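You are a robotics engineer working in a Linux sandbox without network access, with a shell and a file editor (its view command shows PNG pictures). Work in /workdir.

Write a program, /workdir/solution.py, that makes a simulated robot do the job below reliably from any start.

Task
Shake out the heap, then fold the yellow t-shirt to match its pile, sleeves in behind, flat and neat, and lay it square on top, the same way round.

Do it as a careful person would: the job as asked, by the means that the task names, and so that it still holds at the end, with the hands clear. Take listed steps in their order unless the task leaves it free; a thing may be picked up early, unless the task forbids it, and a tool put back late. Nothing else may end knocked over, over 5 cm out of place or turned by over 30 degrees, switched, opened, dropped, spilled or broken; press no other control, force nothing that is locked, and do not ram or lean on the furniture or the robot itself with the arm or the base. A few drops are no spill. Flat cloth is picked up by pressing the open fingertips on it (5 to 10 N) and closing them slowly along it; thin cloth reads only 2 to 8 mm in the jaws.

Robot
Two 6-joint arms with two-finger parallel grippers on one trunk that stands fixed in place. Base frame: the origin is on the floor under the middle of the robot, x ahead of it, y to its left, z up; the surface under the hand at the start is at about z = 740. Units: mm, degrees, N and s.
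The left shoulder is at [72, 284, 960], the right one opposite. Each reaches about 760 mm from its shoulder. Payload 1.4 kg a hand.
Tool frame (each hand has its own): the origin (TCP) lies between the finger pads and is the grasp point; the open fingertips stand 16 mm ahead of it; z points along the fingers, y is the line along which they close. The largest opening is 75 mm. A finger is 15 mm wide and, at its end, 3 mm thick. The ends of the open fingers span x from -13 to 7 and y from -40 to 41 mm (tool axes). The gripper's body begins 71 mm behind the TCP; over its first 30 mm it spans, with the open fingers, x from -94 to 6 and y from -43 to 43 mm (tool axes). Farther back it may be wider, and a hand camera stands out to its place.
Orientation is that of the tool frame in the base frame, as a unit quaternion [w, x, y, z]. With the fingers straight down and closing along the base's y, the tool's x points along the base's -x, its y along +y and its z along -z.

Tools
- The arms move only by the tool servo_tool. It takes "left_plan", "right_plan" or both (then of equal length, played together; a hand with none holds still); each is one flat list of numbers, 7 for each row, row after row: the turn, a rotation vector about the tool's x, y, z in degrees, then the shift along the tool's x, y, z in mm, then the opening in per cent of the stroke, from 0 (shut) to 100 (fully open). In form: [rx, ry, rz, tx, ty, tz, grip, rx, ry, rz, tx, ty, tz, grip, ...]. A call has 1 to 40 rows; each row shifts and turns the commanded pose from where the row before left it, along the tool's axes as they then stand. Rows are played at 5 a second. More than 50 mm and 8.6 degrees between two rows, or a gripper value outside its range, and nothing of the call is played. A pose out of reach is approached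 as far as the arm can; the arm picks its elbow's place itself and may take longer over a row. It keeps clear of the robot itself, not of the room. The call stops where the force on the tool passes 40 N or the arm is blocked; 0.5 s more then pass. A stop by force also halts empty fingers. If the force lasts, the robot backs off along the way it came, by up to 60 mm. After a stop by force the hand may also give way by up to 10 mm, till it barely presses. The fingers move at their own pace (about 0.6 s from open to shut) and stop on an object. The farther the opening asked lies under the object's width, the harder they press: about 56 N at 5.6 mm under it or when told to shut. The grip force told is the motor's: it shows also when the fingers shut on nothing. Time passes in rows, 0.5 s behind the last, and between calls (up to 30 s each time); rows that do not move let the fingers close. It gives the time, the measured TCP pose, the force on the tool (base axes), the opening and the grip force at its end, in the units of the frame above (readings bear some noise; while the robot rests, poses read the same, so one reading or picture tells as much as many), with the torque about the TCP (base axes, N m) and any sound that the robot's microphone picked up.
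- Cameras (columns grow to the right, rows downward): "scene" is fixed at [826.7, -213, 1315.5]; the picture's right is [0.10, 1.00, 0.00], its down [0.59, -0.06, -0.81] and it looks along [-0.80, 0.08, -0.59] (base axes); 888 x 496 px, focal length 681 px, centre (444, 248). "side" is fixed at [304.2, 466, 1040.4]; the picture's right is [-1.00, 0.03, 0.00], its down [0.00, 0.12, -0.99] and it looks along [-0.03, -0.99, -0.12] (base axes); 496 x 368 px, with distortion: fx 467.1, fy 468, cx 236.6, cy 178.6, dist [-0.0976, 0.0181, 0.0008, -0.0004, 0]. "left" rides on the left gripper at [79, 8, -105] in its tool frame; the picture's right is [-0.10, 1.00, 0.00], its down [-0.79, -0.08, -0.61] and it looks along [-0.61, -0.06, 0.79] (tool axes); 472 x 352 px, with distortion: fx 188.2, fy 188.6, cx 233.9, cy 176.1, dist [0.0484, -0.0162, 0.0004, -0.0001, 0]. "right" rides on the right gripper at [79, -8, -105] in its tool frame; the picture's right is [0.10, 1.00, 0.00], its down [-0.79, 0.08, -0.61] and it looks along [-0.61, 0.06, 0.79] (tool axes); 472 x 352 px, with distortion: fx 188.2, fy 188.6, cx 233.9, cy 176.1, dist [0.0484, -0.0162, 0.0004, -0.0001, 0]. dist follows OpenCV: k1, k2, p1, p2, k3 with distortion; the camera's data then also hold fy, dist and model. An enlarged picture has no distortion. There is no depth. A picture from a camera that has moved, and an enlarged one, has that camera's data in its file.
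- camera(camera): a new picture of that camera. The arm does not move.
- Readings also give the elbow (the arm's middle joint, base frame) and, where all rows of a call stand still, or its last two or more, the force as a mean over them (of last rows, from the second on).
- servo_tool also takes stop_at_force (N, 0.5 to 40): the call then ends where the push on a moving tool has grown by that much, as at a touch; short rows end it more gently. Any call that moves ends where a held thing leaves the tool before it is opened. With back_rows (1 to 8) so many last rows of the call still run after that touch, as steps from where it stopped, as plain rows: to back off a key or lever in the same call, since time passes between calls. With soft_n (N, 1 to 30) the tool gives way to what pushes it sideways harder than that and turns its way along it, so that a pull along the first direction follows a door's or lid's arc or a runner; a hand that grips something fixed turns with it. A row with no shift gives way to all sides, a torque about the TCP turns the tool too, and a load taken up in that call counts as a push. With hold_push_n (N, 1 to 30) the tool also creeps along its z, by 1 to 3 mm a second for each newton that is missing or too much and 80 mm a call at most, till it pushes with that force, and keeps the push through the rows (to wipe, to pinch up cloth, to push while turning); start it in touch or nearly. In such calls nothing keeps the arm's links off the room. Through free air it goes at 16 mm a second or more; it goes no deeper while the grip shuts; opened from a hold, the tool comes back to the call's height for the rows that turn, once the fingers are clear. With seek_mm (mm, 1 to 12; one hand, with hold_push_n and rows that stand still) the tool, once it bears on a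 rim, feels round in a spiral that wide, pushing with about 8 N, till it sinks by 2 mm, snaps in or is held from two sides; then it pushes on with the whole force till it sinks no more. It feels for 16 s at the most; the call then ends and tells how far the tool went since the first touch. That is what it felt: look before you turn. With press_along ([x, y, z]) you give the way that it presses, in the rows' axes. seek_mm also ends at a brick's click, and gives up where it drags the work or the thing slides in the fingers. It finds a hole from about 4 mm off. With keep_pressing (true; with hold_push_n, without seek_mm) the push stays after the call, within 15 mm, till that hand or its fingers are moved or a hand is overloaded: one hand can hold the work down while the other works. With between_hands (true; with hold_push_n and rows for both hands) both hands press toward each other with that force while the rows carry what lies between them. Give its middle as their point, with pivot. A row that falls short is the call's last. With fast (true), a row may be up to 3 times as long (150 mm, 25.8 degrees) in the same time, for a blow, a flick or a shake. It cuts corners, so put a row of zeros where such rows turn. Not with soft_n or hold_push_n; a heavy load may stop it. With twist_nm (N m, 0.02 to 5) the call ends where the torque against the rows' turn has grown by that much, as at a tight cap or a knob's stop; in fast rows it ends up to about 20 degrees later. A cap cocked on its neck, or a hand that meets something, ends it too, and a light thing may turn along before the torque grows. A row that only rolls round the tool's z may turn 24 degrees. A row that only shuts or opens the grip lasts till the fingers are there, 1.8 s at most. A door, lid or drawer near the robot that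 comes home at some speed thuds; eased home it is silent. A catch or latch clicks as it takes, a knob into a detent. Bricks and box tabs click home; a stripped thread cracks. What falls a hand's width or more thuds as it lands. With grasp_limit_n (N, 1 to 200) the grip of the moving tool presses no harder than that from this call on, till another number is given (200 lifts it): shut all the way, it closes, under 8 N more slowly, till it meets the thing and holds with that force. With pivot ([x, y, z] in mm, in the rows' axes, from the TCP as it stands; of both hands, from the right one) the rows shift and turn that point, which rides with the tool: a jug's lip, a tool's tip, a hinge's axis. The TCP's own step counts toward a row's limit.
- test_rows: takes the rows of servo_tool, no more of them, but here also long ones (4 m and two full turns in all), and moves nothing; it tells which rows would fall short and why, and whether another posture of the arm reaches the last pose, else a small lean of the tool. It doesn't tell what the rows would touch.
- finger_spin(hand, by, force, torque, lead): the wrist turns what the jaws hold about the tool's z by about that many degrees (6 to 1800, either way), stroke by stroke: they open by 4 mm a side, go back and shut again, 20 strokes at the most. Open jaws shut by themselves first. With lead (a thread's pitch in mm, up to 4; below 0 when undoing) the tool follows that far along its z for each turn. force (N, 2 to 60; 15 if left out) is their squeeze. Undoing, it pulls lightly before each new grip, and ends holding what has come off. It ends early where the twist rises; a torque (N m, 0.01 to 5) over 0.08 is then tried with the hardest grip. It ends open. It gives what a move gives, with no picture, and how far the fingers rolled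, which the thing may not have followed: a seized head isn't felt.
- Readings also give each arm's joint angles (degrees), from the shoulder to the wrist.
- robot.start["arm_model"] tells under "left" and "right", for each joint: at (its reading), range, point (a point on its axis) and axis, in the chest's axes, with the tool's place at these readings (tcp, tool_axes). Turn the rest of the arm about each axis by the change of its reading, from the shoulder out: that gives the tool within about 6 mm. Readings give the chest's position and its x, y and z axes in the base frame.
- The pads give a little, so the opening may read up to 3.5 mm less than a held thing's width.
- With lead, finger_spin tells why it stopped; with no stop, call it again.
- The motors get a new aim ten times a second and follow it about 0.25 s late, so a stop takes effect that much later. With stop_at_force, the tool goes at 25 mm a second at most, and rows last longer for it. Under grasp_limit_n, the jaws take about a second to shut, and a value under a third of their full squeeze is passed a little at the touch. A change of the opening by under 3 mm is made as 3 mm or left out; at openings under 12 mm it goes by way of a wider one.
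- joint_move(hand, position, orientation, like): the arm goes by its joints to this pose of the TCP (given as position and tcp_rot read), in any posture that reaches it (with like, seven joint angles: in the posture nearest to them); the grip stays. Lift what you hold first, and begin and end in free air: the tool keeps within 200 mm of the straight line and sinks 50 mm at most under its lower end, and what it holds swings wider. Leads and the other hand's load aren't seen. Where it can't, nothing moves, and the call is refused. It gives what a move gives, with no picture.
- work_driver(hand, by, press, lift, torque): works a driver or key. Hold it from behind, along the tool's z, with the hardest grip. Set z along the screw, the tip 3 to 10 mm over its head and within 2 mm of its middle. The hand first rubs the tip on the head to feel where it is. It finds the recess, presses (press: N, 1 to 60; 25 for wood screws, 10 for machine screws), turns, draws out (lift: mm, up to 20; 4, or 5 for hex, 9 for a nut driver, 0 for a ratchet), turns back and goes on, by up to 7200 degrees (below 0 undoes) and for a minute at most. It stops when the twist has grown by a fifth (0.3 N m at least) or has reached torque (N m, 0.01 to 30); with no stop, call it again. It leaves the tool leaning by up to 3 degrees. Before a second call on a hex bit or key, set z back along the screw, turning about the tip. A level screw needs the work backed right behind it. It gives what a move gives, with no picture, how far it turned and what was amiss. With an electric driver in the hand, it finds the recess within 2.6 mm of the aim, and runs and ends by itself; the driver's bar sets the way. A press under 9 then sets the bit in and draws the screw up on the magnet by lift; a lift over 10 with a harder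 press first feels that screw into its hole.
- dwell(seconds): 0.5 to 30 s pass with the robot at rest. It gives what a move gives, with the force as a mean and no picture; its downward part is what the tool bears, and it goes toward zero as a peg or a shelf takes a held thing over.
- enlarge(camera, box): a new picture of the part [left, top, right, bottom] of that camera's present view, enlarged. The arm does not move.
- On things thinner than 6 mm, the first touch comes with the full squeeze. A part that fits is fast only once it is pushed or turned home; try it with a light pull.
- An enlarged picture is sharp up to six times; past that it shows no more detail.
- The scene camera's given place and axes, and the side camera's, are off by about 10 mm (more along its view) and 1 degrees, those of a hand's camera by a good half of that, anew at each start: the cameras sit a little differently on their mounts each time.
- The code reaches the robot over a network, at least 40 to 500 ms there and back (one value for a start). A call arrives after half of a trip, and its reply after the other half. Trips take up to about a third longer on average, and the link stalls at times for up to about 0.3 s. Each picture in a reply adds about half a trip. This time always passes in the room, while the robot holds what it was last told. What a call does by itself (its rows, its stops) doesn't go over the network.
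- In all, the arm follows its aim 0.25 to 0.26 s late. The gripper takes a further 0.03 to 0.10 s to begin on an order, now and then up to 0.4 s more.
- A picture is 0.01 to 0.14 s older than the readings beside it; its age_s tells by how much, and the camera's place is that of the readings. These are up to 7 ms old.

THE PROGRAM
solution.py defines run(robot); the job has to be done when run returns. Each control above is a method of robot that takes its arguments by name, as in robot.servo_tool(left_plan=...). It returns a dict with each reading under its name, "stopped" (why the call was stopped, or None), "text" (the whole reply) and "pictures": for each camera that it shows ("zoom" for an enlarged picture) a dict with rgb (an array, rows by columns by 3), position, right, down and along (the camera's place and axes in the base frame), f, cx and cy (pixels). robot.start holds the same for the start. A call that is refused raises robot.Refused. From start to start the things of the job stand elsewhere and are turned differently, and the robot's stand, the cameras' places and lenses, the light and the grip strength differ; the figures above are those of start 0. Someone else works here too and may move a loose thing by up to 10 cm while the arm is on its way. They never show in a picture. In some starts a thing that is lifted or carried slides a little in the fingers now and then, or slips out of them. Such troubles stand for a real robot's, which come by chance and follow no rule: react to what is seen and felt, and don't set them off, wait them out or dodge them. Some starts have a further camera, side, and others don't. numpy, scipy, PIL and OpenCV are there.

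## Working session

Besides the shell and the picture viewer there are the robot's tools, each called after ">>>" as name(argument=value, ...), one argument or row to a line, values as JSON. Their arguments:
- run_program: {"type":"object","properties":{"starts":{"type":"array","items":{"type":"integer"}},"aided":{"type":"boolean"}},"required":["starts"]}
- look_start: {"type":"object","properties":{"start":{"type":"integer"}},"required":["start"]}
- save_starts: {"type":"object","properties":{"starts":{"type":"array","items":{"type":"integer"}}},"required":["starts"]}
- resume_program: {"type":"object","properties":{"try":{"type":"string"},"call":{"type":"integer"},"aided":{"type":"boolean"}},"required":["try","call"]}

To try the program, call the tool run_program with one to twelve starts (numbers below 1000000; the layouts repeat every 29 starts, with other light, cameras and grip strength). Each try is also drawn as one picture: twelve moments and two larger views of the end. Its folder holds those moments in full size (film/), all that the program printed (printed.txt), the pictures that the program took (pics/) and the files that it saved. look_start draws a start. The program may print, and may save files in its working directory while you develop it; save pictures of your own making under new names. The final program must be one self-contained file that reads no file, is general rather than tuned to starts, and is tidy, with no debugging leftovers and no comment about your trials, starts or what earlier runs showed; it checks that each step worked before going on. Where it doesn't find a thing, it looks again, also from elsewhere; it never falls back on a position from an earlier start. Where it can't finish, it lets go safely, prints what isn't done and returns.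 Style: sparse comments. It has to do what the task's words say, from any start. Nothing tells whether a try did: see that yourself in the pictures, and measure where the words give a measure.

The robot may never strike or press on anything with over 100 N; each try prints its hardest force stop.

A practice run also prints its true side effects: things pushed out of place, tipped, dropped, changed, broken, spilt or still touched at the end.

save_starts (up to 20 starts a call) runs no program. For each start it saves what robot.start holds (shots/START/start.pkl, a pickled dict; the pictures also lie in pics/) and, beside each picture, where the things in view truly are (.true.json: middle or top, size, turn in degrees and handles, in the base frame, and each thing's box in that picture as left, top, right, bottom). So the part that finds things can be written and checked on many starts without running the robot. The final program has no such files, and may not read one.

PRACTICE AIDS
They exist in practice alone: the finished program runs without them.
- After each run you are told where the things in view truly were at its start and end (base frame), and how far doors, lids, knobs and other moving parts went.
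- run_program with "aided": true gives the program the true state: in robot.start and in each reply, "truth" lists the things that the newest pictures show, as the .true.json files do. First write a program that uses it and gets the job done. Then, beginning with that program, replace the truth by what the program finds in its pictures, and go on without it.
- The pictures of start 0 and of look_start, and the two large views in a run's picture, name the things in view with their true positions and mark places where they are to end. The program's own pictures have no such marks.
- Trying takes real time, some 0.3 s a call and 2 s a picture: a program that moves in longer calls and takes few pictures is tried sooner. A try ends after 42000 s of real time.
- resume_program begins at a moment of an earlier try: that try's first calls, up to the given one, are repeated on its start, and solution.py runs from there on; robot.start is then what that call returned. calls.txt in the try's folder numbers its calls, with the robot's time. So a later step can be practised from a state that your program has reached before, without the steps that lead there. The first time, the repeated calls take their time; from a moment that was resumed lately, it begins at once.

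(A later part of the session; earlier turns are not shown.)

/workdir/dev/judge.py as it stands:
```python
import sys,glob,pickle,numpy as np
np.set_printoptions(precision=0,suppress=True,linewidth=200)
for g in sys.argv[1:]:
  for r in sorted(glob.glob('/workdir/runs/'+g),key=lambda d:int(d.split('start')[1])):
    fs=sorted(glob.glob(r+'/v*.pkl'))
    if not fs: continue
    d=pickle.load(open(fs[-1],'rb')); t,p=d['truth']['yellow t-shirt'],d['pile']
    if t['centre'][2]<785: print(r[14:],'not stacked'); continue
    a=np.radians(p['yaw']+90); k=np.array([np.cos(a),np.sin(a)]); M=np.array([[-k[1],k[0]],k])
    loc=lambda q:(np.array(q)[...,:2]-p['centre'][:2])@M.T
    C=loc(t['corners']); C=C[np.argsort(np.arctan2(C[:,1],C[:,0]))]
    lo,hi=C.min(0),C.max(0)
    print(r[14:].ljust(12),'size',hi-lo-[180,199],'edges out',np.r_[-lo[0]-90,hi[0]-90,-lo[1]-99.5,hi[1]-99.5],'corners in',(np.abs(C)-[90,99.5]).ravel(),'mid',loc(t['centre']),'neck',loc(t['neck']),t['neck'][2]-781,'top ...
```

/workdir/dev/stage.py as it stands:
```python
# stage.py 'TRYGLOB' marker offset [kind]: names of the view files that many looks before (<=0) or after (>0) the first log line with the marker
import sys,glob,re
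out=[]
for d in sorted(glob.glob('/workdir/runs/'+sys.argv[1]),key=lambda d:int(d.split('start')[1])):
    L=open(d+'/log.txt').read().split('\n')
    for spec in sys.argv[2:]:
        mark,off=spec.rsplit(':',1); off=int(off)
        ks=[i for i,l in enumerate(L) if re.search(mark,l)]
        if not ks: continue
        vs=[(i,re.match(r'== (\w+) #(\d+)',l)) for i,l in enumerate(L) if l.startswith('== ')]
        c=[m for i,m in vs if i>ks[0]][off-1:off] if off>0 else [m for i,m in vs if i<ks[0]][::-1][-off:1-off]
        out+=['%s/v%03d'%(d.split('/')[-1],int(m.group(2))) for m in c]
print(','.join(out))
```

>>> run_program(
  starts=[60,61,62,63,64,66,68,70,72,80,83,85],
  aided=true,
)

```text
start 60: the program ran to its end; ended at 566 s after 419 calls; force stops 0; side effects: none; picture: runs/080_start60/film.png
truly, at the start (base frame, mm): yellow t-shirt middle [398.0, -315.0, 773.0], its own corners (two of the hem, then the upper outer ends) [[473.0, -370.0, 750.0], [434.0, -296.0, 741.0], [389.0, -213.0, 745.0], [367.0, -406.0, 741.0]], the middle of its top edge [311.0, -285.0, 745.0], 21% lying open; steel pot middle [198.0, -537.0, 768.0], turned 135.0 degrees; brass sieve middle [136.0, -578.0, 764.0], turned 135.0 degrees; splash ring middle [98.0, -638.0, 747.0], turned 135.0 degrees
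truly, at the end (base frame, mm): yellow t-shirt middle [699.0, -190.0, 794.0], its own corners (two of the hem, then the upper outer ends) [[771.0, -236.0, 784.0], [714.0, -251.0, 786.0], [751.0, -184.0, 800.0], [668.0, -219.0, 791.0]], the middle of its top edge [689.0, -282.0, 787.0], 25% lying open; door middle [475.0, 475.0, 999.0], turned to 0.0 degrees (shut 0.0, open 100.0); steel pot middle [198.0, -537.0, 768.0], turned 135.0 degrees; brass sieve middle [136.0, -578.0, 764.0], turned 135.0 degrees; door lever middle [679.0, 271.0, 1021.0], turned to -0.0 degrees (shut 0.0, open 40.0); splash ring middle [98.0, -638.0, 747.0], turned 135.0 degrees; wooden caddy middle [251.0, -746.0, 756.0], turned -135.0 degrees
truly, parts that move: door turns from 0 (shut) to 100 (open) degrees: 0 at the start, 0 to 0 on the way, 0 at the end; door lever turns from 0 (shut) to 40 (open) degrees: -0 at the start, -0 to -0 on the way, -0 at the end
Not done: the pile is not back in its place

start 61: the program ran to its end; ended at 448 s after 291 calls; force stops 0; side effects: none; picture: runs/080_start61/film.png
truly, at the start (base frame, mm): yellow t-shirt middle [398.0, -245.0, 773.0], its own corners (two of the hem, then the upper outer ends) [[473.0, -299.0, 750.0], [434.0, -225.0, 741.0], [389.0, -142.0, 745.0], [367.0, -335.0, 741.0]], the middle of its top edge [311.0, -214.0, 745.0], 21% lying open; door middle [475.0, 546.0, 999.0], turned to 0.0 degrees (shut 0.0, open 100.0); steel pot middle [198.0, -467.0, 768.0], turned 135.0 degrees; brass sieve middle [136.0, -508.0, 764.0], turned 135.0 degrees; door lever middle [679.0, 342.0, 1021.0], turned to -0.0 degrees (shut 0.0, open 40.0); splash ring middle [98.0, -567.0, 747.0], turned 135.0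 degrees
truly, at the end (base frame, mm): yellow t-shirt middle [757.0, -29.0, 794.0], its own corners (two of the hem, then the upper outer ends) [[818.0, -76.0, 789.0], [774.0, -97.0, 793.0], [805.0, -40.0, 804.0], [725.0, -34.0, 786.0]], the middle of its top edge [804.0, -109.0, 787.0], 27% lying open; steel pot middle [198.0, -467.0, 768.0], turned 135.0 degrees; brass sieve middle [136.0, -508.0, 764.0], turned 135.0 degrees; door middle [475.0, 546.0, 999.0], turned to 0.0 degrees (shut 0.0, open 100.0); splash ring middle [98.0, -567.0, 747.0], turned 135.0 degrees; wooden caddy middle [251.0, -675.0, 756.0], turned -135.0 degrees; door lever middle [679.0, 342.0, 1021.0], turned to -0.0 degrees (shut 0.0, open 40.0); washer lid middle [19.0, -589.0, 750.0], turned 135.0 degrees
truly, parts that move: door turns from 0 (shut) to 100 (open) degrees: 0 at the start, 0 to 0 on the way, 0 at the end; door lever turns from 0 (shut) to 40 (open) degrees: -0 at the start, -0 to -0 on the way, -0 at the end

start 62: the program ran to its end; ended at 507 s after 277 calls; force stops 0; side effects: none; picture: runs/080_start62/film.png
truly, at the start (base frame, mm): yellow t-shirt middle [398.0, -245.0, 773.0], its own corners (two of the hem, then the upper outer ends) [[473.0, -299.0, 750.0], [434.0, -225.0, 741.0], [389.0, -142.0, 745.0], [367.0, -335.0, 741.0]], the middle of its top edge [311.0, -214.0, 745.0], 21% lying open; steel pot middle [198.0, -467.0, 768.0], turned 135.0 degrees; brass sieve middle [136.0, -508.0, 764.0], turned 135.0 degrees; splash ring middle [98.0, -567.0, 747.0], turned 135.0 degrees; wooden caddy middle [251.0, -675.0, 756.0], turned -135.0 degrees; washer lid middle [19.0, -589.0, 750.0], turned 135.0 degrees
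truly, at the end (base frame, mm): yellow t-shirt middle [746.0, -89.0, 795.0], its own corners (two of the hem, then the upper outer ends) [[819.0, -73.0, 793.0], [785.0, -113.0, 795.0], [774.0, -111.0, 802.0], [740.0, -67.0, 786.0]], the middle of its top edge [839.0, -114.0, 786.0], 30% lying open; steel pot middle [198.0, -467.0, 768.0], turned 135.0 degrees; door middle [475.0, 546.0, 999.0], turned to 0.0 degrees (shut 0.0, open 100.0); brass sieve middle [136.0, -508.0, 764.0], turned 135.0 degrees; splash ring middle [98.0, -567.0, 747.0], turned 135.0 degrees; door lever middle [679.0, 342.0, 1021.0], turned to -0.0 degrees (shut 0.0, open 40.0); wooden caddy middle [251.0, -675.0, 756.0], turned -135.0 degrees; washer lid middle [19.0, -589.0, 750.0], turned 135.0 degrees
truly, parts that move: door turns from 0 (shut) to 100 (open) degrees: 0 at the start, 0 to 0 on the way, 0 at the end; door lever turns from 0 (shut) to 40 (open) degrees: -0 at the start, -0 to -0 on the way, -0 at the end

start 63: the program ran to its end; ended at 412 s after 312 calls; force stops 0; side effects: none; picture: runs/080_start63/film.png
truly, at the start (base frame, mm): yellow t-shirt middle [434.0, -351.0, 773.0], its own corners (two of the hem, then the upper outer ends) [[509.0, -405.0, 750.0], [469.0, -331.0, 741.0], [424.0, -248.0, 745.0], [402.0, -441.0, 741.0]], the middle of its top edge [346.0, -320.0, 745.0], 21% lying open; steel pot middle [233.0, -573.0, 768.0], turned 135.0 degrees; brass sieve middle [171.0, -614.0, 764.0], turned 135.0 degrees; splash ring middle [133.0, -673.0, 747.0], turned 135.0 degrees; washer lid middle [54.0, -695.0, 750.0], turned 135.0 degrees
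truly, at the end (base frame, mm): yellow t-shirt middle [762.0, -111.0, 793.0], its own corners (two of the hem, then the upper outer ends) [[841.0, -137.0, 790.0], [788.0, -175.0, 794.0], [800.0, -85.0, 794.0], [756.0, -138.0, 785.0]], the middle of its top edge [826.0, -168.0, 787.0], 29% lying open; door middle [511.0, 440.0, 999.0], turned to 0.0 degrees (shut 0.0, open 100.0); steel pot middle [233.0, -573.0, 768.0], turned 135.0 degrees; brass sieve middle [171.0, -614.0, 764.0], turned 135.0 degrees; splash ring middle [133.0, -673.0, 747.0], turned 135.0 degrees; washer lid middle [54.0, -695.0, 750.0], turned 135.0 degrees
truly, parts that move: door turns from 0 (shut) to 100 (open) degrees: 0 at the start, 0 to 0 on the way, 0 at the end; door lever turns from 0 (shut) to 40 (open) degrees: -0 at the start, -0 to -0 on the way, -0 at the end

start 64: the program ran to its end; ended at 491 s after 372 calls; force stops 0; side effects: none; picture: runs/080_start64/film.png
truly, at the start (base frame, mm): yellow t-shirt middle [436.0, -279.0, 773.0], its own corners (two of the hem, then the upper outer ends) [[361.0, -224.0, 750.0], [400.0, -298.0, 741.0], [445.0, -381.0, 745.0], [468.0, -188.0, 741.0]], the middle of its top edge [524.0, -309.0, 745.0], 21% lying open; steel pot middle [233.0, -502.0, 768.0], turned 135.0 degrees; brass sieve middle [171.0, -543.0, 764.0], turned 135.0 degrees; splash ring middle [133.0, -602.0, 747.0], turned 135.0 degrees; washer lid middle [54.0, -624.0, 750.0], turned 135.0 degrees
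truly, at the end (base frame, mm): yellow t-shirt middle [782.0, -173.0, 792.0], its own corners (two of the hem, then the upper outer ends) [[868.0, -204.0, 786.0], [797.0, -226.0, 787.0], [808.0, -147.0, 800.0], [809.0, -225.0, 788.0]], the middle of its top edge [855.0, -244.0, 784.0], 30% lying open; steel pot middle [233.0, -502.0, 768.0], turned 135.0 degrees; door middle [511.0, 511.0, 999.0], turned to 0.0 degrees (shut 0.0, open 100.0); brass sieve middle [171.0, -543.0, 764.0], turned 135.0 degrees; splash ring middle [133.0, -602.0, 747.0], turned 135.0 degrees; wooden caddy middle [286.0, -711.0, 756.0], turned -135.0 degrees; door lever middle [715.0, 306.0, 1021.0], turned to -0.0 degrees (shut 0.0, open 40.0); washer lid middle [54.0, -624.0, 750.0], turned 135.0 degrees
truly, parts that move: door turns from 0 (shut) to 100 (open) degrees: 0 at the start, 0 to 0 on the way, 0 at the end; door lever turns from 0 (shut) to 40 (open) degrees: -0 at the start, -0 to -0 on the way, -0 at the end

start 66: the program ran to its end; ended at 591 s after 321 calls; force stops 0; side effects: none; picture: runs/080_start66/film.png
truly, at the start (base frame, mm): yellow t-shirt middle [434.0, -209.0, 773.0], its own corners (two of the hem, then the upper outer ends) [[509.0, -264.0, 750.0], [469.0, -190.0, 741.0], [424.0, -107.0, 745.0], [402.0, -300.0, 741.0]], the middle of its top edge [346.0, -178.0, 745.0], 21% lying open; steel pot middle [233.0, -431.0, 768.0], turned 135.0 degrees; brass sieve middle [171.0, -472.0, 764.0], turned 135.0 degrees; washer lid middle [54.0, -554.0, 750.0], turned 135.0 degrees; wooden caddy middle [286.0, -640.0, 756.0], turned -135.0 degrees
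truly, at the end (base frame, mm): yellow t-shirt middle [732.0, -11.0, 792.0], its own corners (two of the hem, then the upper outer ends) [[805.0, -9.0, 790.0], [767.0, -56.0, 789.0], [768.0, 27.0, 794.0], [756.0, -45.0, 792.0]], the middle of its top edge [811.0, -65.0, 787.0], 29% lying open; steel pot middle [233.0, -431.0, 768.0], turned 135.0 degrees; brass sieve middle [171.0, -472.0, 764.0], turned 135.0 degrees; splash ring middle [133.0, -532.0, 747.0], turned 135.0 degrees; door middle [511.0, 581.0, 999.0], turned to 0.0 degrees (shut 0.0, open 100.0); wooden caddy middle [286.0, -640.0, 756.0], turned -135.0 degrees; washer lid middle [54.0, -554.0, 750.0], turned 135.0 degrees; door lever middle [715.0, 377.0, 1021.0], turned to -0.0 degrees (shut 0.0, open 40.0)
truly, parts that move: door turns from 0 (shut) to 100 (open) degrees: 0 at the start, 0 to 0 on the way, 0 at the end; door lever turns from 0 (shut) to 40 (open) degrees: -0 at the start, -0 to -0 on the way, -0 at the end

start 68: the program ran to its end; ended at 1445 s after 1082 calls; force stops 0; side effects: none; picture: runs/080_start68/film.png
truly, at the start (base frame, mm): yellow t-shirt middle [401.0, -314.0, 773.0], its own corners (two of the hem, then the upper outer ends) [[326.0, -260.0, 750.0], [365.0, -333.0, 741.0], [410.0, -416.0, 745.0], [432.0, -223.0, 741.0]], the middle of its top edge [488.0, -345.0, 745.0], 21% lying open; door middle [475.0, 475.0, 999.0], turned to 0.0 degrees (shut 0.0, open 100.0); steel pot middle [198.0, -537.0, 768.0], turned 135.0 degrees; brass sieve middle [136.0, -578.0, 764.0], turned 135.0 degrees; door lever middle [679.0, 271.0, 1021.0], turned to -0.0 degrees (shut 0.0, open 40.0); splash ring middle [98.0, -638.0, 747.0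], turned 135.0 degrees; wooden caddy middle [251.0, -746.0, 756.0], turned -135.0 degrees
truly, at the end (base frame, mm): yellow t-shirt middle [722.0, -133.0, 793.0], its own corners (two of the hem, then the upper outer ends) [[774.0, -162.0, 787.0], [750.0, -208.0, 787.0], [745.0, -118.0, 796.0], [748.0, -150.0, 802.0]], the middle of its top edge [764.0, -213.0, 788.0], 30% lying open; door middle [475.0, 475.0, 999.0], turned to 0.0 degrees (shut 0.0, open 100.0); steel pot middle [198.0, -537.0, 768.0], turned 135.0 degrees; brass sieve middle [136.0, -578.0, 764.0], turned 135.0 degrees; door lever middle [679.0, 271.0, 1021.0], turned to -0.0 degrees (shut 0.0, open 40.0); splash ring middle [98.0, -638.0, 747.0], turned 135.0 degrees; wooden caddy middle [251.0, -746.0, 756.0], turned -135.0 degrees; washer lid middle [19.0, -660.0, 750.0], turned 135.0 degrees
truly, parts that move: door turns from 0 (shut) to 100 (open) degrees: 0 at the start, 0 to 0 on the way, 0 at the end; door lever turns from 0 (shut) to 40 (open) degrees: -0 at the start, -0 to -0 on the way, -0 at the end

start 70: the program ran to its end; ended at 759 s after 586 calls; force stops 0; side effects: none; picture: runs/080_start70/film.png
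truly, at the start (base frame, mm): yellow t-shirt middle [398.0, -245.0, 773.0], its own corners (two of the hem, then the upper outer ends) [[473.0, -299.0, 750.0], [434.0, -225.0, 741.0], [389.0, -142.0, 745.0], [367.0, -335.0, 741.0]], the middle of its top edge [311.0, -214.0, 745.0], 21% lying open; steel pot middle [198.0, -467.0, 768.0], turned 135.0 degrees; brass sieve middle [136.0, -508.0, 764.0], turned 135.0 degrees; splash ring middle [98.0, -567.0, 747.0], turned 135.0 degrees; wooden caddy middle [251.0, -675.0, 756.0], turned -135.0 degrees; washer lid middle [19.0, -589.0, 750.0], turned 135.0 degrees
truly, at the end (base frame, mm): yellow t-shirt middle [676.0, -67.0, 793.0], its own corners (two of the hem, then the upper outer ends) [[756.0, -104.0, 789.0], [717.0, -141.0, 793.0], [692.0, -69.0, 798.0], [668.0, -101.0, 785.0]], the middle of its top edge [731.0, -131.0, 790.0], 31% lying open; steel pot middle [198.0, -467.0, 768.0], turned 135.0 degrees; door middle [475.0, 546.0, 999.0], turned to 0.0 degrees (shut 0.0, open 100.0); brass sieve middle [136.0, -508.0, 764.0], turned 135.0 degrees; splash ring middle [98.0, -567.0, 747.0], turned 135.0 degrees; wooden caddy middle [251.0, -675.0, 756.0], turned -135.0 degrees; washer lid middle [19.0, -589.0, 750.0], turned 135.0 degrees
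truly, parts that move: door turns from 0 (shut) to 100 (open) degrees: 0 at the start, 0 to 0 on the way, 0 at the end; door lever turns from 0 (shut) to 40 (open) degrees: -0 at the start, -0 to -0 on the way, -0 at the end

start 72: the program ran to its end; ended at 533 s after 319 calls; force stops 0; side effects: none; picture: runs/080_start72/film.png
truly, at the start (base frame, mm): yellow t-shirt middle [401.0, -243.0, 773.0], its own corners (two of the hem, then the upper outer ends) [[326.0, -189.0, 750.0], [365.0, -263.0, 741.0], [410.0, -346.0, 745.0], [432.0, -153.0, 741.0]], the middle of its top edge [488.0, -274.0, 745.0], 21% lying open; steel pot middle [198.0, -467.0, 768.0], turned 135.0 degrees; brass sieve middle [136.0, -508.0, 764.0], turned 135.0 degrees; wooden caddy middle [251.0, -675.0, 756.0], turned -135.0 degrees
truly, at the end (base frame, mm): yellow t-shirt middle [731.0, -54.0, 794.0], its own corners (two of the hem, then the upper outer ends) [[800.0, -70.0, 789.0], [766.0, -115.0, 786.0], [763.0, -63.0, 804.0], [723.0, -103.0, 790.0]], the middle of its top edge [797.0, -116.0, 788.0], 27% lying open; steel pot middle [198.0, -467.0, 768.0], turned 135.0 degrees; door middle [475.0, 546.0, 999.0], turned to 0.0 degrees (shut 0.0, open 100.0); brass sieve middle [136.0, -508.0, 764.0], turned 135.0 degrees; wooden caddy middle [251.0, -675.0, 756.0], turned -135.0 degrees
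truly, parts that move: door turns from 0 (shut) to 100 (open) degrees: 0 at the start, 0 to 0 on the way, 0 at the end; door lever turns from 0 (shut) to 40 (open) degrees: -0 at the start, -0 to -0 on the way, -0 at the end

start 80: the program ran to its end; ended at 471 s after 326 calls; force stops 1, the hardest at 40 N; side effects: none; picture: runs/080_start80/film.png
truly, at the start (base frame, mm): yellow t-shirt middle [401.0, -243.0, 773.0], its own corners (two of the hem, then the upper outer ends) [[326.0, -189.0, 750.0], [365.0, -263.0, 741.0], [410.0, -346.0, 745.0], [432.0, -153.0, 741.0]], the middle of its top edge [488.0, -274.0, 745.0], 21% lying open; steel pot middle [198.0, -467.0, 768.0], turned 135.0 degrees; brass sieve middle [136.0, -508.0, 764.0], turned 135.0 degrees; wooden caddy middle [251.0, -675.0, 756.0], turned -135.0 degrees
truly, at the end (base frame, mm): yellow t-shirt middle [692.0, -67.0, 793.0], its own corners (two of the hem, then the upper outer ends) [[769.0, -51.0, 787.0], [767.0, -106.0, 790.0], [691.0, -28.0, 798.0], [694.0, -99.0, 785.0]], the middle of its top edge [772.0, -104.0, 792.0], 30% lying open; steel pot middle [198.0, -467.0, 768.0], turned 135.0 degrees; door middle [475.0, 546.0, 999.0], turned to 0.0 degrees (shut 0.0, open 100.0); brass sieve middle [136.0, -508.0, 764.0], turned 135.0 degrees; splash ring middle [98.0, -567.0, 747.0], turned 135.0 degrees; door lever middle [679.0, 342.0, 1021.0], turned to -0.0 degrees (shut 0.0, open 40.0); wooden caddy middle [251.0, -675.0, 756.0], turned -135.0 degrees; washer lid middle [19.0, -589.0, 750.0], turned 135.0 degrees
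truly, parts that move: door turns from 0 (shut) to 100 (open) degrees: 0 at the start, 0 to 0 on the way, 0 at the end; door lever turns from 0 (shut) to 40 (open) degrees: -0 at the start, -0 to -0 on the way, -0 at the end

start 83: the program ran to its end; ended at 563 s after 340 calls; force stops 0; side effects: none; picture: runs/080_start83/film.png
truly, at the start (base frame, mm): yellow t-shirt middle [401.0, -243.0, 773.0], its own corners (two of the hem, then the upper outer ends) [[326.0, -189.0, 750.0], [365.0, -263.0, 741.0], [410.0, -346.0, 745.0], [432.0, -153.0, 741.0]], the middle of its top edge [488.0, -274.0, 745.0], 21% lying open; steel pot middle [198.0, -467.0, 768.0], turned 135.0 degrees; brass sieve middle [136.0, -508.0, 764.0], turned 135.0 degrees; splash ring middle [98.0, -567.0, 747.0], turned 135.0 degrees; wooden caddy middle [251.0, -675.0, 756.0], turned -135.0 degrees; washer lid middle [19.0, -589.0, 750.0], turned 135.0 degrees
truly, at the end (base frame, mm): yellow t-shirt middle [762.0, -94.0, 792.0], its own corners (two of the hem, then the upper outer ends) [[838.0, -94.0, 786.0], [834.0, -126.0, 792.0], [774.0, -51.0, 793.0], [751.0, -103.0, 786.0]], the middle of its top edge [846.0, -134.0, 794.0], 30% lying open; steel pot middle [198.0, -467.0, 768.0], turned 135.0 degrees; brass sieve middle [136.0, -508.0, 764.0], turned 135.0 degrees; door middle [475.0, 546.0, 999.0], turned to 0.0 degrees (shut 0.0, open 100.0); splash ring middle [98.0, -567.0, 747.0], turned 135.0 degrees; wooden caddy middle [251.0, -675.0, 756.0], turned -135.0 degrees; door lever middle [679.0, 342.0, 1021.0], turned to -0.0 degrees (shut 0.0, open 40.0); washer lid middle [19.0, -589.0, 750.0], turned 135.0 degrees
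truly, parts that move: door turns from 0 (shut) to 100 (open) degrees: 0 at the start, 0 to 0 on the way, 0 at the end; door lever turns from 0 (shut) to 40 (open) degrees: -0 at the start, -0 to -0 on the way, -0 at the end

start 85: the program ran to its end; ended at 534 s after 313 calls; force stops 0; side effects: none; picture: runs/080_start85/film.png
truly, at the start (base frame, mm): yellow t-shirt middle [436.0, -279.0, 773.0], its own corners (two of the hem, then the upper outer ends) [[361.0, -224.0, 750.0], [400.0, -298.0, 741.0], [445.0, -381.0, 745.0], [468.0, -188.0, 741.0]], the middle of its top edge [524.0, -309.0, 745.0], 21% lying open; steel pot middle [233.0, -502.0, 768.0], turned 135.0 degrees; door middle [511.0, 511.0, 999.0], turned to 0.0 degrees (shut 0.0, open 100.0); brass sieve middle [171.0, -543.0, 764.0], turned 135.0 degrees; splash ring middle [133.0, -602.0, 747.0], turned 135.0 degrees; washer lid middle [54.0, -624.0, 750.0], turned 135.0 degrees; door lever middle [715.0, 306.0, 1021.0], turned to -0.0 degrees (shut 0.0, open 40.0); wooden caddy middle [286.0, -711.0, 756.0], turned -135.0 degrees
truly, at the end (base frame, mm): yellow t-shirt middle [754.0, -88.0, 792.0], its own corners (two of the hem, then the upper outer ends) [[866.0, -121.0, 785.0], [793.0, -140.0, 792.0], [761.0, -52.0, 791.0], [760.0, -124.0, 788.0]], the middle of its top edge [820.0, -153.0, 791.0], 30% lying open; steel pot middle [233.0, -502.0, 768.0], turned 135.0 degrees; door middle [511.0, 511.0, 999.0], turned to 0.0 degrees (shut 0.0, open 100.0); brass sieve middle [171.0, -543.0, 764.0], turned 135.0 degrees; splash ring middle [133.0, -602.0, 747.0], turned 135.0 degrees; door lever middle [715.0, 306.0, 1021.0], turned to -0.0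 degrees (shut 0.0, open 40.0); wooden caddy middle [286.0, -711.0, 756.0], turned -135.0 degrees; washer lid middle [54.0, -624.0, 750.0], turned 135.0 degrees
truly, parts that move: door turns from 0 (shut) to 100 (open) degrees: 0 at the start, 0 to 0 on the way, 0 at the end; door lever turns from 0 (shut) to 40 (open) degrees: -0 at the start, -0 to -0 on the way, -0 at the end
```

```bash
cd /workdir/dev; python3 judge.py '080_start*'; for d in ../runs/080_start*; do echo == $d; grep "FAILED\|GAVE\|END\|!!\|CLOSE\| fit \| pack " $d/log.txt | cut -c1-170; done; python3 tp.py $(python3 stage.py '080_start*' 'held at \[:1') 4 62 135 0.7
```

```text
080_start60  size [-2. -2.] edges out [  9. -11. -44.  42.] corners in [-24. -44. -11. -77. -30.  42.   9.  -1.] mid [-2. 36.] neck [-41. 120.] 6.0 top 40.0 0.25
080_start61  size [-14. -11.] edges out [-19.   6.  -1. -10.] corners in [-19.  -9.  -1.  -1.   6. -10. -35. -13.] mid [ 12. -14.] neck [15. 79.] 6.0 top 36.0 0.27
080_start62  size [ 14. -22.] edges out [ 13.   1. -15.  -7.] corners in [ 13. -18.   1. -15.  -5.  -7.   0. -32.] mid [-2. -7.] neck [-5. 89.] 5.0 top 38.0 0.3
080_start63  size [ -6. -12.] edges out [-5. -1. -8. -5.] corners in [ -5. -19.  -4.  -8.  -1.  -5. -23.  -5.] mid [ 9. -6.] neck [12. 80.] 6.0 top 37.0 0.29
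080_start64  size [ 31. -30.] edges out [ 12.  19.  -6. -24.] corners in [ 12. -17.   2.  -6.  19. -25. -22. -24.] mid [  8. -10.] neck [13. 92.] 3.0 top 35.0 0.3
080_start66  size [  3. -18.] edges out [ -1.   4.   8. -26.] corners in [ -1.  -6.  -9.   8.   4. -30. -12. -26.] mid [  4. -17.] neck [-8. 78.] 6.0 top 37.0 0.29
080_start68 not stacked
080_start70  size [-3. -1.] edges out [ 5. -9. -8.  7.] corners in [  5.  -8.  -9. -15. -13.   7. -12.   0.] mid [-4. -8.] neck [-11.  76.] 9.0 top 35.0 0.31
080_start72  size [ -3. -20.] edges out [  0.  -3.  -3. -17.] corners in [  0. -11. -13.  -3.  -3. -17.  -0. -34.] mid [ -2. -12.] neck [-8. 78.] 7.0 top 38.0 0.27
080_start80  size [-2. -1.] edges out [ 4. -7.  3. -4.] corners in [  4.   3.  -7. -11. -26.  -4. -13. -11.] mid [ -9. -20.] neck [-29.  66.] 11.0 top 40.0 0.3
080_start83  size [ 0. -1.] edges out [-10.  10. -13.  12.] corners in [-10. -17.  10. -13.   3.  -2. -41.  12.] mid [11. -9.] neck [-7. 82.] 13.0 top 36.0 0.3
080_start85  size [ 11. -11.] edges out [ 5.  7. -7. -4.] corners in [  5.  -9.  -4.  -7.   7.  -5. -30.  -4.] mid [  0. -13.] neck [-1. 80.] 10.0 top 35.0 0.3
== ../runs/080_start60
    fit 16.74 55.88 20.0 0.22 False [119. 569.] [-94. -34.] 17.48
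    fit 7.59 34.27 1.99 0.62 False [-212.  529.] [98. 18.] 11.76
    fit 4.08 179.33 4.49 0.83 False [261. 632.] [-98. -20.] 6.05
    fit 8.24 150.61 3.11 0.73 False [-168.  512.] [100.   1.] 10.54
    fit 7.94 138.26 6.39 0.88 False [260. 601.] [-99. -11.] 9.47
    fit 6.8 140.02 1.24 0.75 False [-175.  512.] [100.   4.] 9.43
    fit 3.31 213.69 3.07 1.0 False [266. 603.] [-100.  -10.] 4.44
    pack 0.96 [-13.   0.] 174 [ 2. -2.]
    GAVE UP the pile is not back in its place
END 565.8 home [365. 606.] pile [370. 617.] -28.474202156066895 [159. 194.] [192. 226.]
== ../runs/080_start61
    fit 15.91 90.73 20.0 0.22 True [ 40. 437.] [93. 37.] 17.55
    fit 8.72 18.6 2.84 0.69 False [-209.  558.] [99. 17.] 11.9
    fit 3.42 209.2 1.92 0.99 False [288. 618.] [-98. -22.] 4.07
    pack 0.93 [ 4. -4.] 242 [-1. 17.]
END 447.7 home [512. 550.] pile [518. 573.] -19.469295501708984 [162. 194.] [200. 186.]
== ../runs/080_start62
    fit 16.73 55.37 20.0 0.22 True [178. 526.] [-95. -32.] 17.48
    fit 8.07 15.44 2.01 0.69 False [-209.  539.] [98. 20.] 11.75
    fit 4.42 180.8 4.05 0.93 False [262. 584.] [-98. -18.] 6.04
    pack 0.94 [17. -6.] 235 [-7. 10.]
END 506.6 home [468. 583.] pile [461. 586.] -0.13294219970700283 [163. 193.] [190. 194.]
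== ../runs/080_start63
    fit 16.75 56.61 20.0 0.22 True [134. 621.] [-94. -33.] 17.47
    fit 8.0 14.25 1.75 0.68 False [-211.  579.] [99. 14.] 12.3
    fit 4.54 184.08 4.9 0.99 False [273. 630.] [-99. -13.] 6.52
    pack 0.95 [12. -2.] 122 [1. 8.]
END 411.6 home [458. 588.] pile [463. 602.] 2.726306915283203 [163. 194.] [196. 193.]
== ../runs/080_start64
    fit 15.96 86.54 20.0 0.22 False [ 22. 454.] [98. 22.] 17.47
    FAILED the fingers did not catch the cloth
    fit 12.73 0.0 10.23 0.4 False [-27. 250.] [77. 64.] 15.38
    fit 9.52 142.78 8.36 0.81 False [-106.  473.] [77. 63.] 13.88
    fit 7.73 162.45 2.22 0.75 False [-182.  502.] [99. 12.] 10.29
    fit 4.01 200.84 4.87 0.99 False [282. 581.] [-100.   -6.] 5.26
    pack 0.92 [7. 7.] 193 [-18.  11.]
END 491.1 home [425. 652.] pile [431. 666.] 7.050630569458036 [168. 197.] [179. 195.]
== ../runs/080_start66
    fit 16.7 56.65 20.0 0.22 True [233. 531.] [-94. -34.] 17.42
    fit 8.09 21.31 2.08 0.69 False [-159.  548.] [98. 18.] 11.71
    fit 3.11 213.74 2.95 0.99 False [332. 610.] [-97. -22.] 3.72
    pack 0.96 [ 4. -3.] 196 [-6. -8.]
END 590.7 home [504. 525.] pile [509. 529.] 5.906147003173828 [161. 192.] [191. 179.]
== ../runs/080_start68
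    fit 15.94 89.33 20.0 0.22 False [-17. 479.] [97. 24.] 17.61
    fit 8.18 170.08 2.12 0.69 False [-205.  561.] [99. 12.] 11.09
    fit 2.27 187.54 1.96 0.95 False [256. 639.] [-98. -21.] 5.05
    fit 10.94 13.83 10.39 0.5 False [-88. 587.] [100.  -6.] 14.16
    fit 11.61 0.0 5.32 0.49 False [297. 558.] [-100.   -9.] 16.58
    fit 11.64 128.31 9.39 0.57 False [-205.  521.] [100.   4.] 13.04
    fit 11.75 170.01 16.11 0.83 False [223. 625.] [-92. -40.] 11.42
    fit 7.55 176.74 2.16 0.71 False [-209.  543.] [99. 14.] 10.51
    fit 3.49 179.99 3.81 0.94 False [253. 647.] [-98. -19.] 6.69
    pack 0.9 [19.  6.] 162 [18.  1.]
    fit 15.61 55.9 19.95 0.31 True [181. 464.] [-99.  10.] 16.83
    fit 13.23 0.0 8.81 0.45 False [-279.  450.] [85. 52.] 17.88
    fit 5.19 175.22 6.38 0.92 False [141. 474.] [-55.  83.] 6.73
    fit 8.98 179.81 6.98 0.82 False [249. 375.] [-57.  82.] 10.69
    fit 10.32 0.0 5.24 0.59 False [-242.  512.] [100.   4.] 14.62
    fit 12.63 0.0 9.64 0.39 False [-287.  688.] [ 82. -57.] 16.21
    fit 11.43 0.0 7.34 0.46 False [-250.  718.] [ 77. -63.] 15.19
    fit 10.56 0.0 7.06 0.57 False [-236.  537.] [100.  -2.] 13.13
    fit 13.47 0.0 9.42 0.47 False [-291.  551.] [100.  -8.] 18.04
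    fit 12.62 0.0 7.6 0.4 False [-319.  495.] [98. 17.] 17.91
    fit 15.58 62.36 20.0 0.3 False [ 36. 513.] [-96.  27.] 20.32
    fit 13.63 0.0 10.28 0.31 False [-319.  646.] [ 92. -40.] 16.76
    fit 12.48 0.0 9.09 0.39 True [-272.  682.] [ 81. -59.] 16.61
    fit 11.69 0.0 6.47 0.41 False [-290.  636.] [ 92. -40.] 16.11
    fit 12.47 100.22 8.78 0.57 False [-218.  497.] [97. 24.] 14.14
    fit 12.02 54.71 8.48 0.57 False [407. 557.] [-98. -20.] 15.99
    fit 12.04 127.58 16.84 0.67 False [197. 612.] [-93. -36.] 13.46
    fit 6.95 178.63 1.62 0.72 False [-213.  528.] [99. 15.] 10.17
    fit 3.34 185.96 3.07 0.96 False [269. 624.] [-100.  -10.] 5.35
    pack 0.91 [13. -2.] 218 [9. 2.]
END 1445.4 home [392. 590.] pile [425. 606.] -17.419841766357422 [163. 194.] [188. 195.]
== ../runs/080_start70
    fit 15.9 87.37 20.0 0.22 True [ 26. 411.] [92. 38.] 17.52
    fit 8.15 25.35 2.59 0.69 False [-195.  528.] [97. 23.] 11.18
    fit 3.64 185.07 3.69 0.95 False [274. 570.] [-98. -21.] 5.67
    fit 11.15 36.89 10.53 0.52 False [305. 387.] [-100.    1.] 14.42
    fit 15.22 136.03 20.0 0.4 False [ 50. 535.] [-99. -13.] 19.23
    fit 14.0 0.0 12.49 0.48 False [256. 479.] [-98.  21.] 18.94
    fit 13.49 122.57 18.16 0.61 False [127. 438.] [-85.  52.] 14.03
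    fit 10.57 84.42 5.73 0.61 False [291. 597.] [-96. -27.] 14.18
    fit 9.77 178.12 10.65 0.88 False [267. 603.] [-96. -27.] 10.56
    fit 8.23 197.26 2.76 0.72 False [-206.  505.] [99. 14.] 10.5
    fit 3.5 195.45 3.65 0.98 False [263. 587.] [-92. -39.] 5.61
    pack 0.94 [16.  7.] 174 [ 0. 14.]
END 759.3 home [448. 489.] pile [438. 515.] -0.7440605163574219 [163. 192.] [188. 190.]
== ../runs/080_start72
    fit 15.97 86.24 20.0 0.22 False [ 29. 415.] [98. 20.] 17.54
    fit 8.97 7.51 2.95 0.7 False [-207.  518.] [99. 16.] 14.07
    fit 4.68 192.98 4.77 0.96 False [274. 547.] [-99. -13.] 6.3
    pack 0.95 [ 7. -7.] 181 [-7.  9.]
END 532.9 home [488. 534.] pile [485. 535.] -4.952095031738281 [159. 192.] [180. 184.]
== ../runs/080_start80
    fit 15.94 90.17 20.0 0.22 False [ 33. 408.] [97. 23.] 17.55
    fit 8.46 38.32 2.65 0.7 False [-198.  526.] [99. 13.] 12.61
    fit 4.71 207.93 5.55 0.97 False [287. 527.] [-100.   -3.] 4.79
    pack 0.92 [ 5. -6.] 191 [ 0. 13.]
   !! call 290 servo_tool stopped: stopped in row 8 (right hand): the force on the tool changed by as much as was asked; the commanded pose now lies on the row's line, as
   !! call 307 servo_tool stopped: stopped in row 8 (right hand): the force on the tool changed by as much as was asked; the commanded pose now lies on the row's line, as
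   !! call 316 servo_tool stopped: stopped in row 9 (right hand): the force on the tool passed its limit at 40 N (the readings are from after the stop); the commanded pos
END 471.1 home [461. 518.] pile [455. 519.] -4.347457885742216 [167. 198.] [180. 184.]
== ../runs/080_start83
    fit 15.99 86.73 20.0 0.22 False [ 44. 432.] [98. 22.] 17.58
    fit 7.94 198.2 1.97 0.71 False [-181.  523.] [99. 13.] 11.02
    fit 4.09 207.66 3.74 0.96 False [298. 577.] [-99. -15.] 4.31
    pack 0.93 [ 1. -1.] 214 [  2. -11.]
END 562.5 home [475. 615.] pile [482. 603.] -3.0683822631835938 [167. 197.] [196. 188.]
== ../runs/080_start85
    fit 15.95 89.36 20.0 0.22 False [ 23. 464.] [97. 23.] 17.58
    fit 7.95 185.81 2.11 0.7 False [-205.  544.] [100.   8.] 11.2
    fit 3.18 213.39 2.5 0.99 False [291. 611.] [-99. -12.] 3.81
    pack 0.92 [13. -2.] 177 [4. 9.]
END 533.7 home [440. 561.] pile [472. 589.] -17.850318908691406 [163. 195.] [187. 191.]
```

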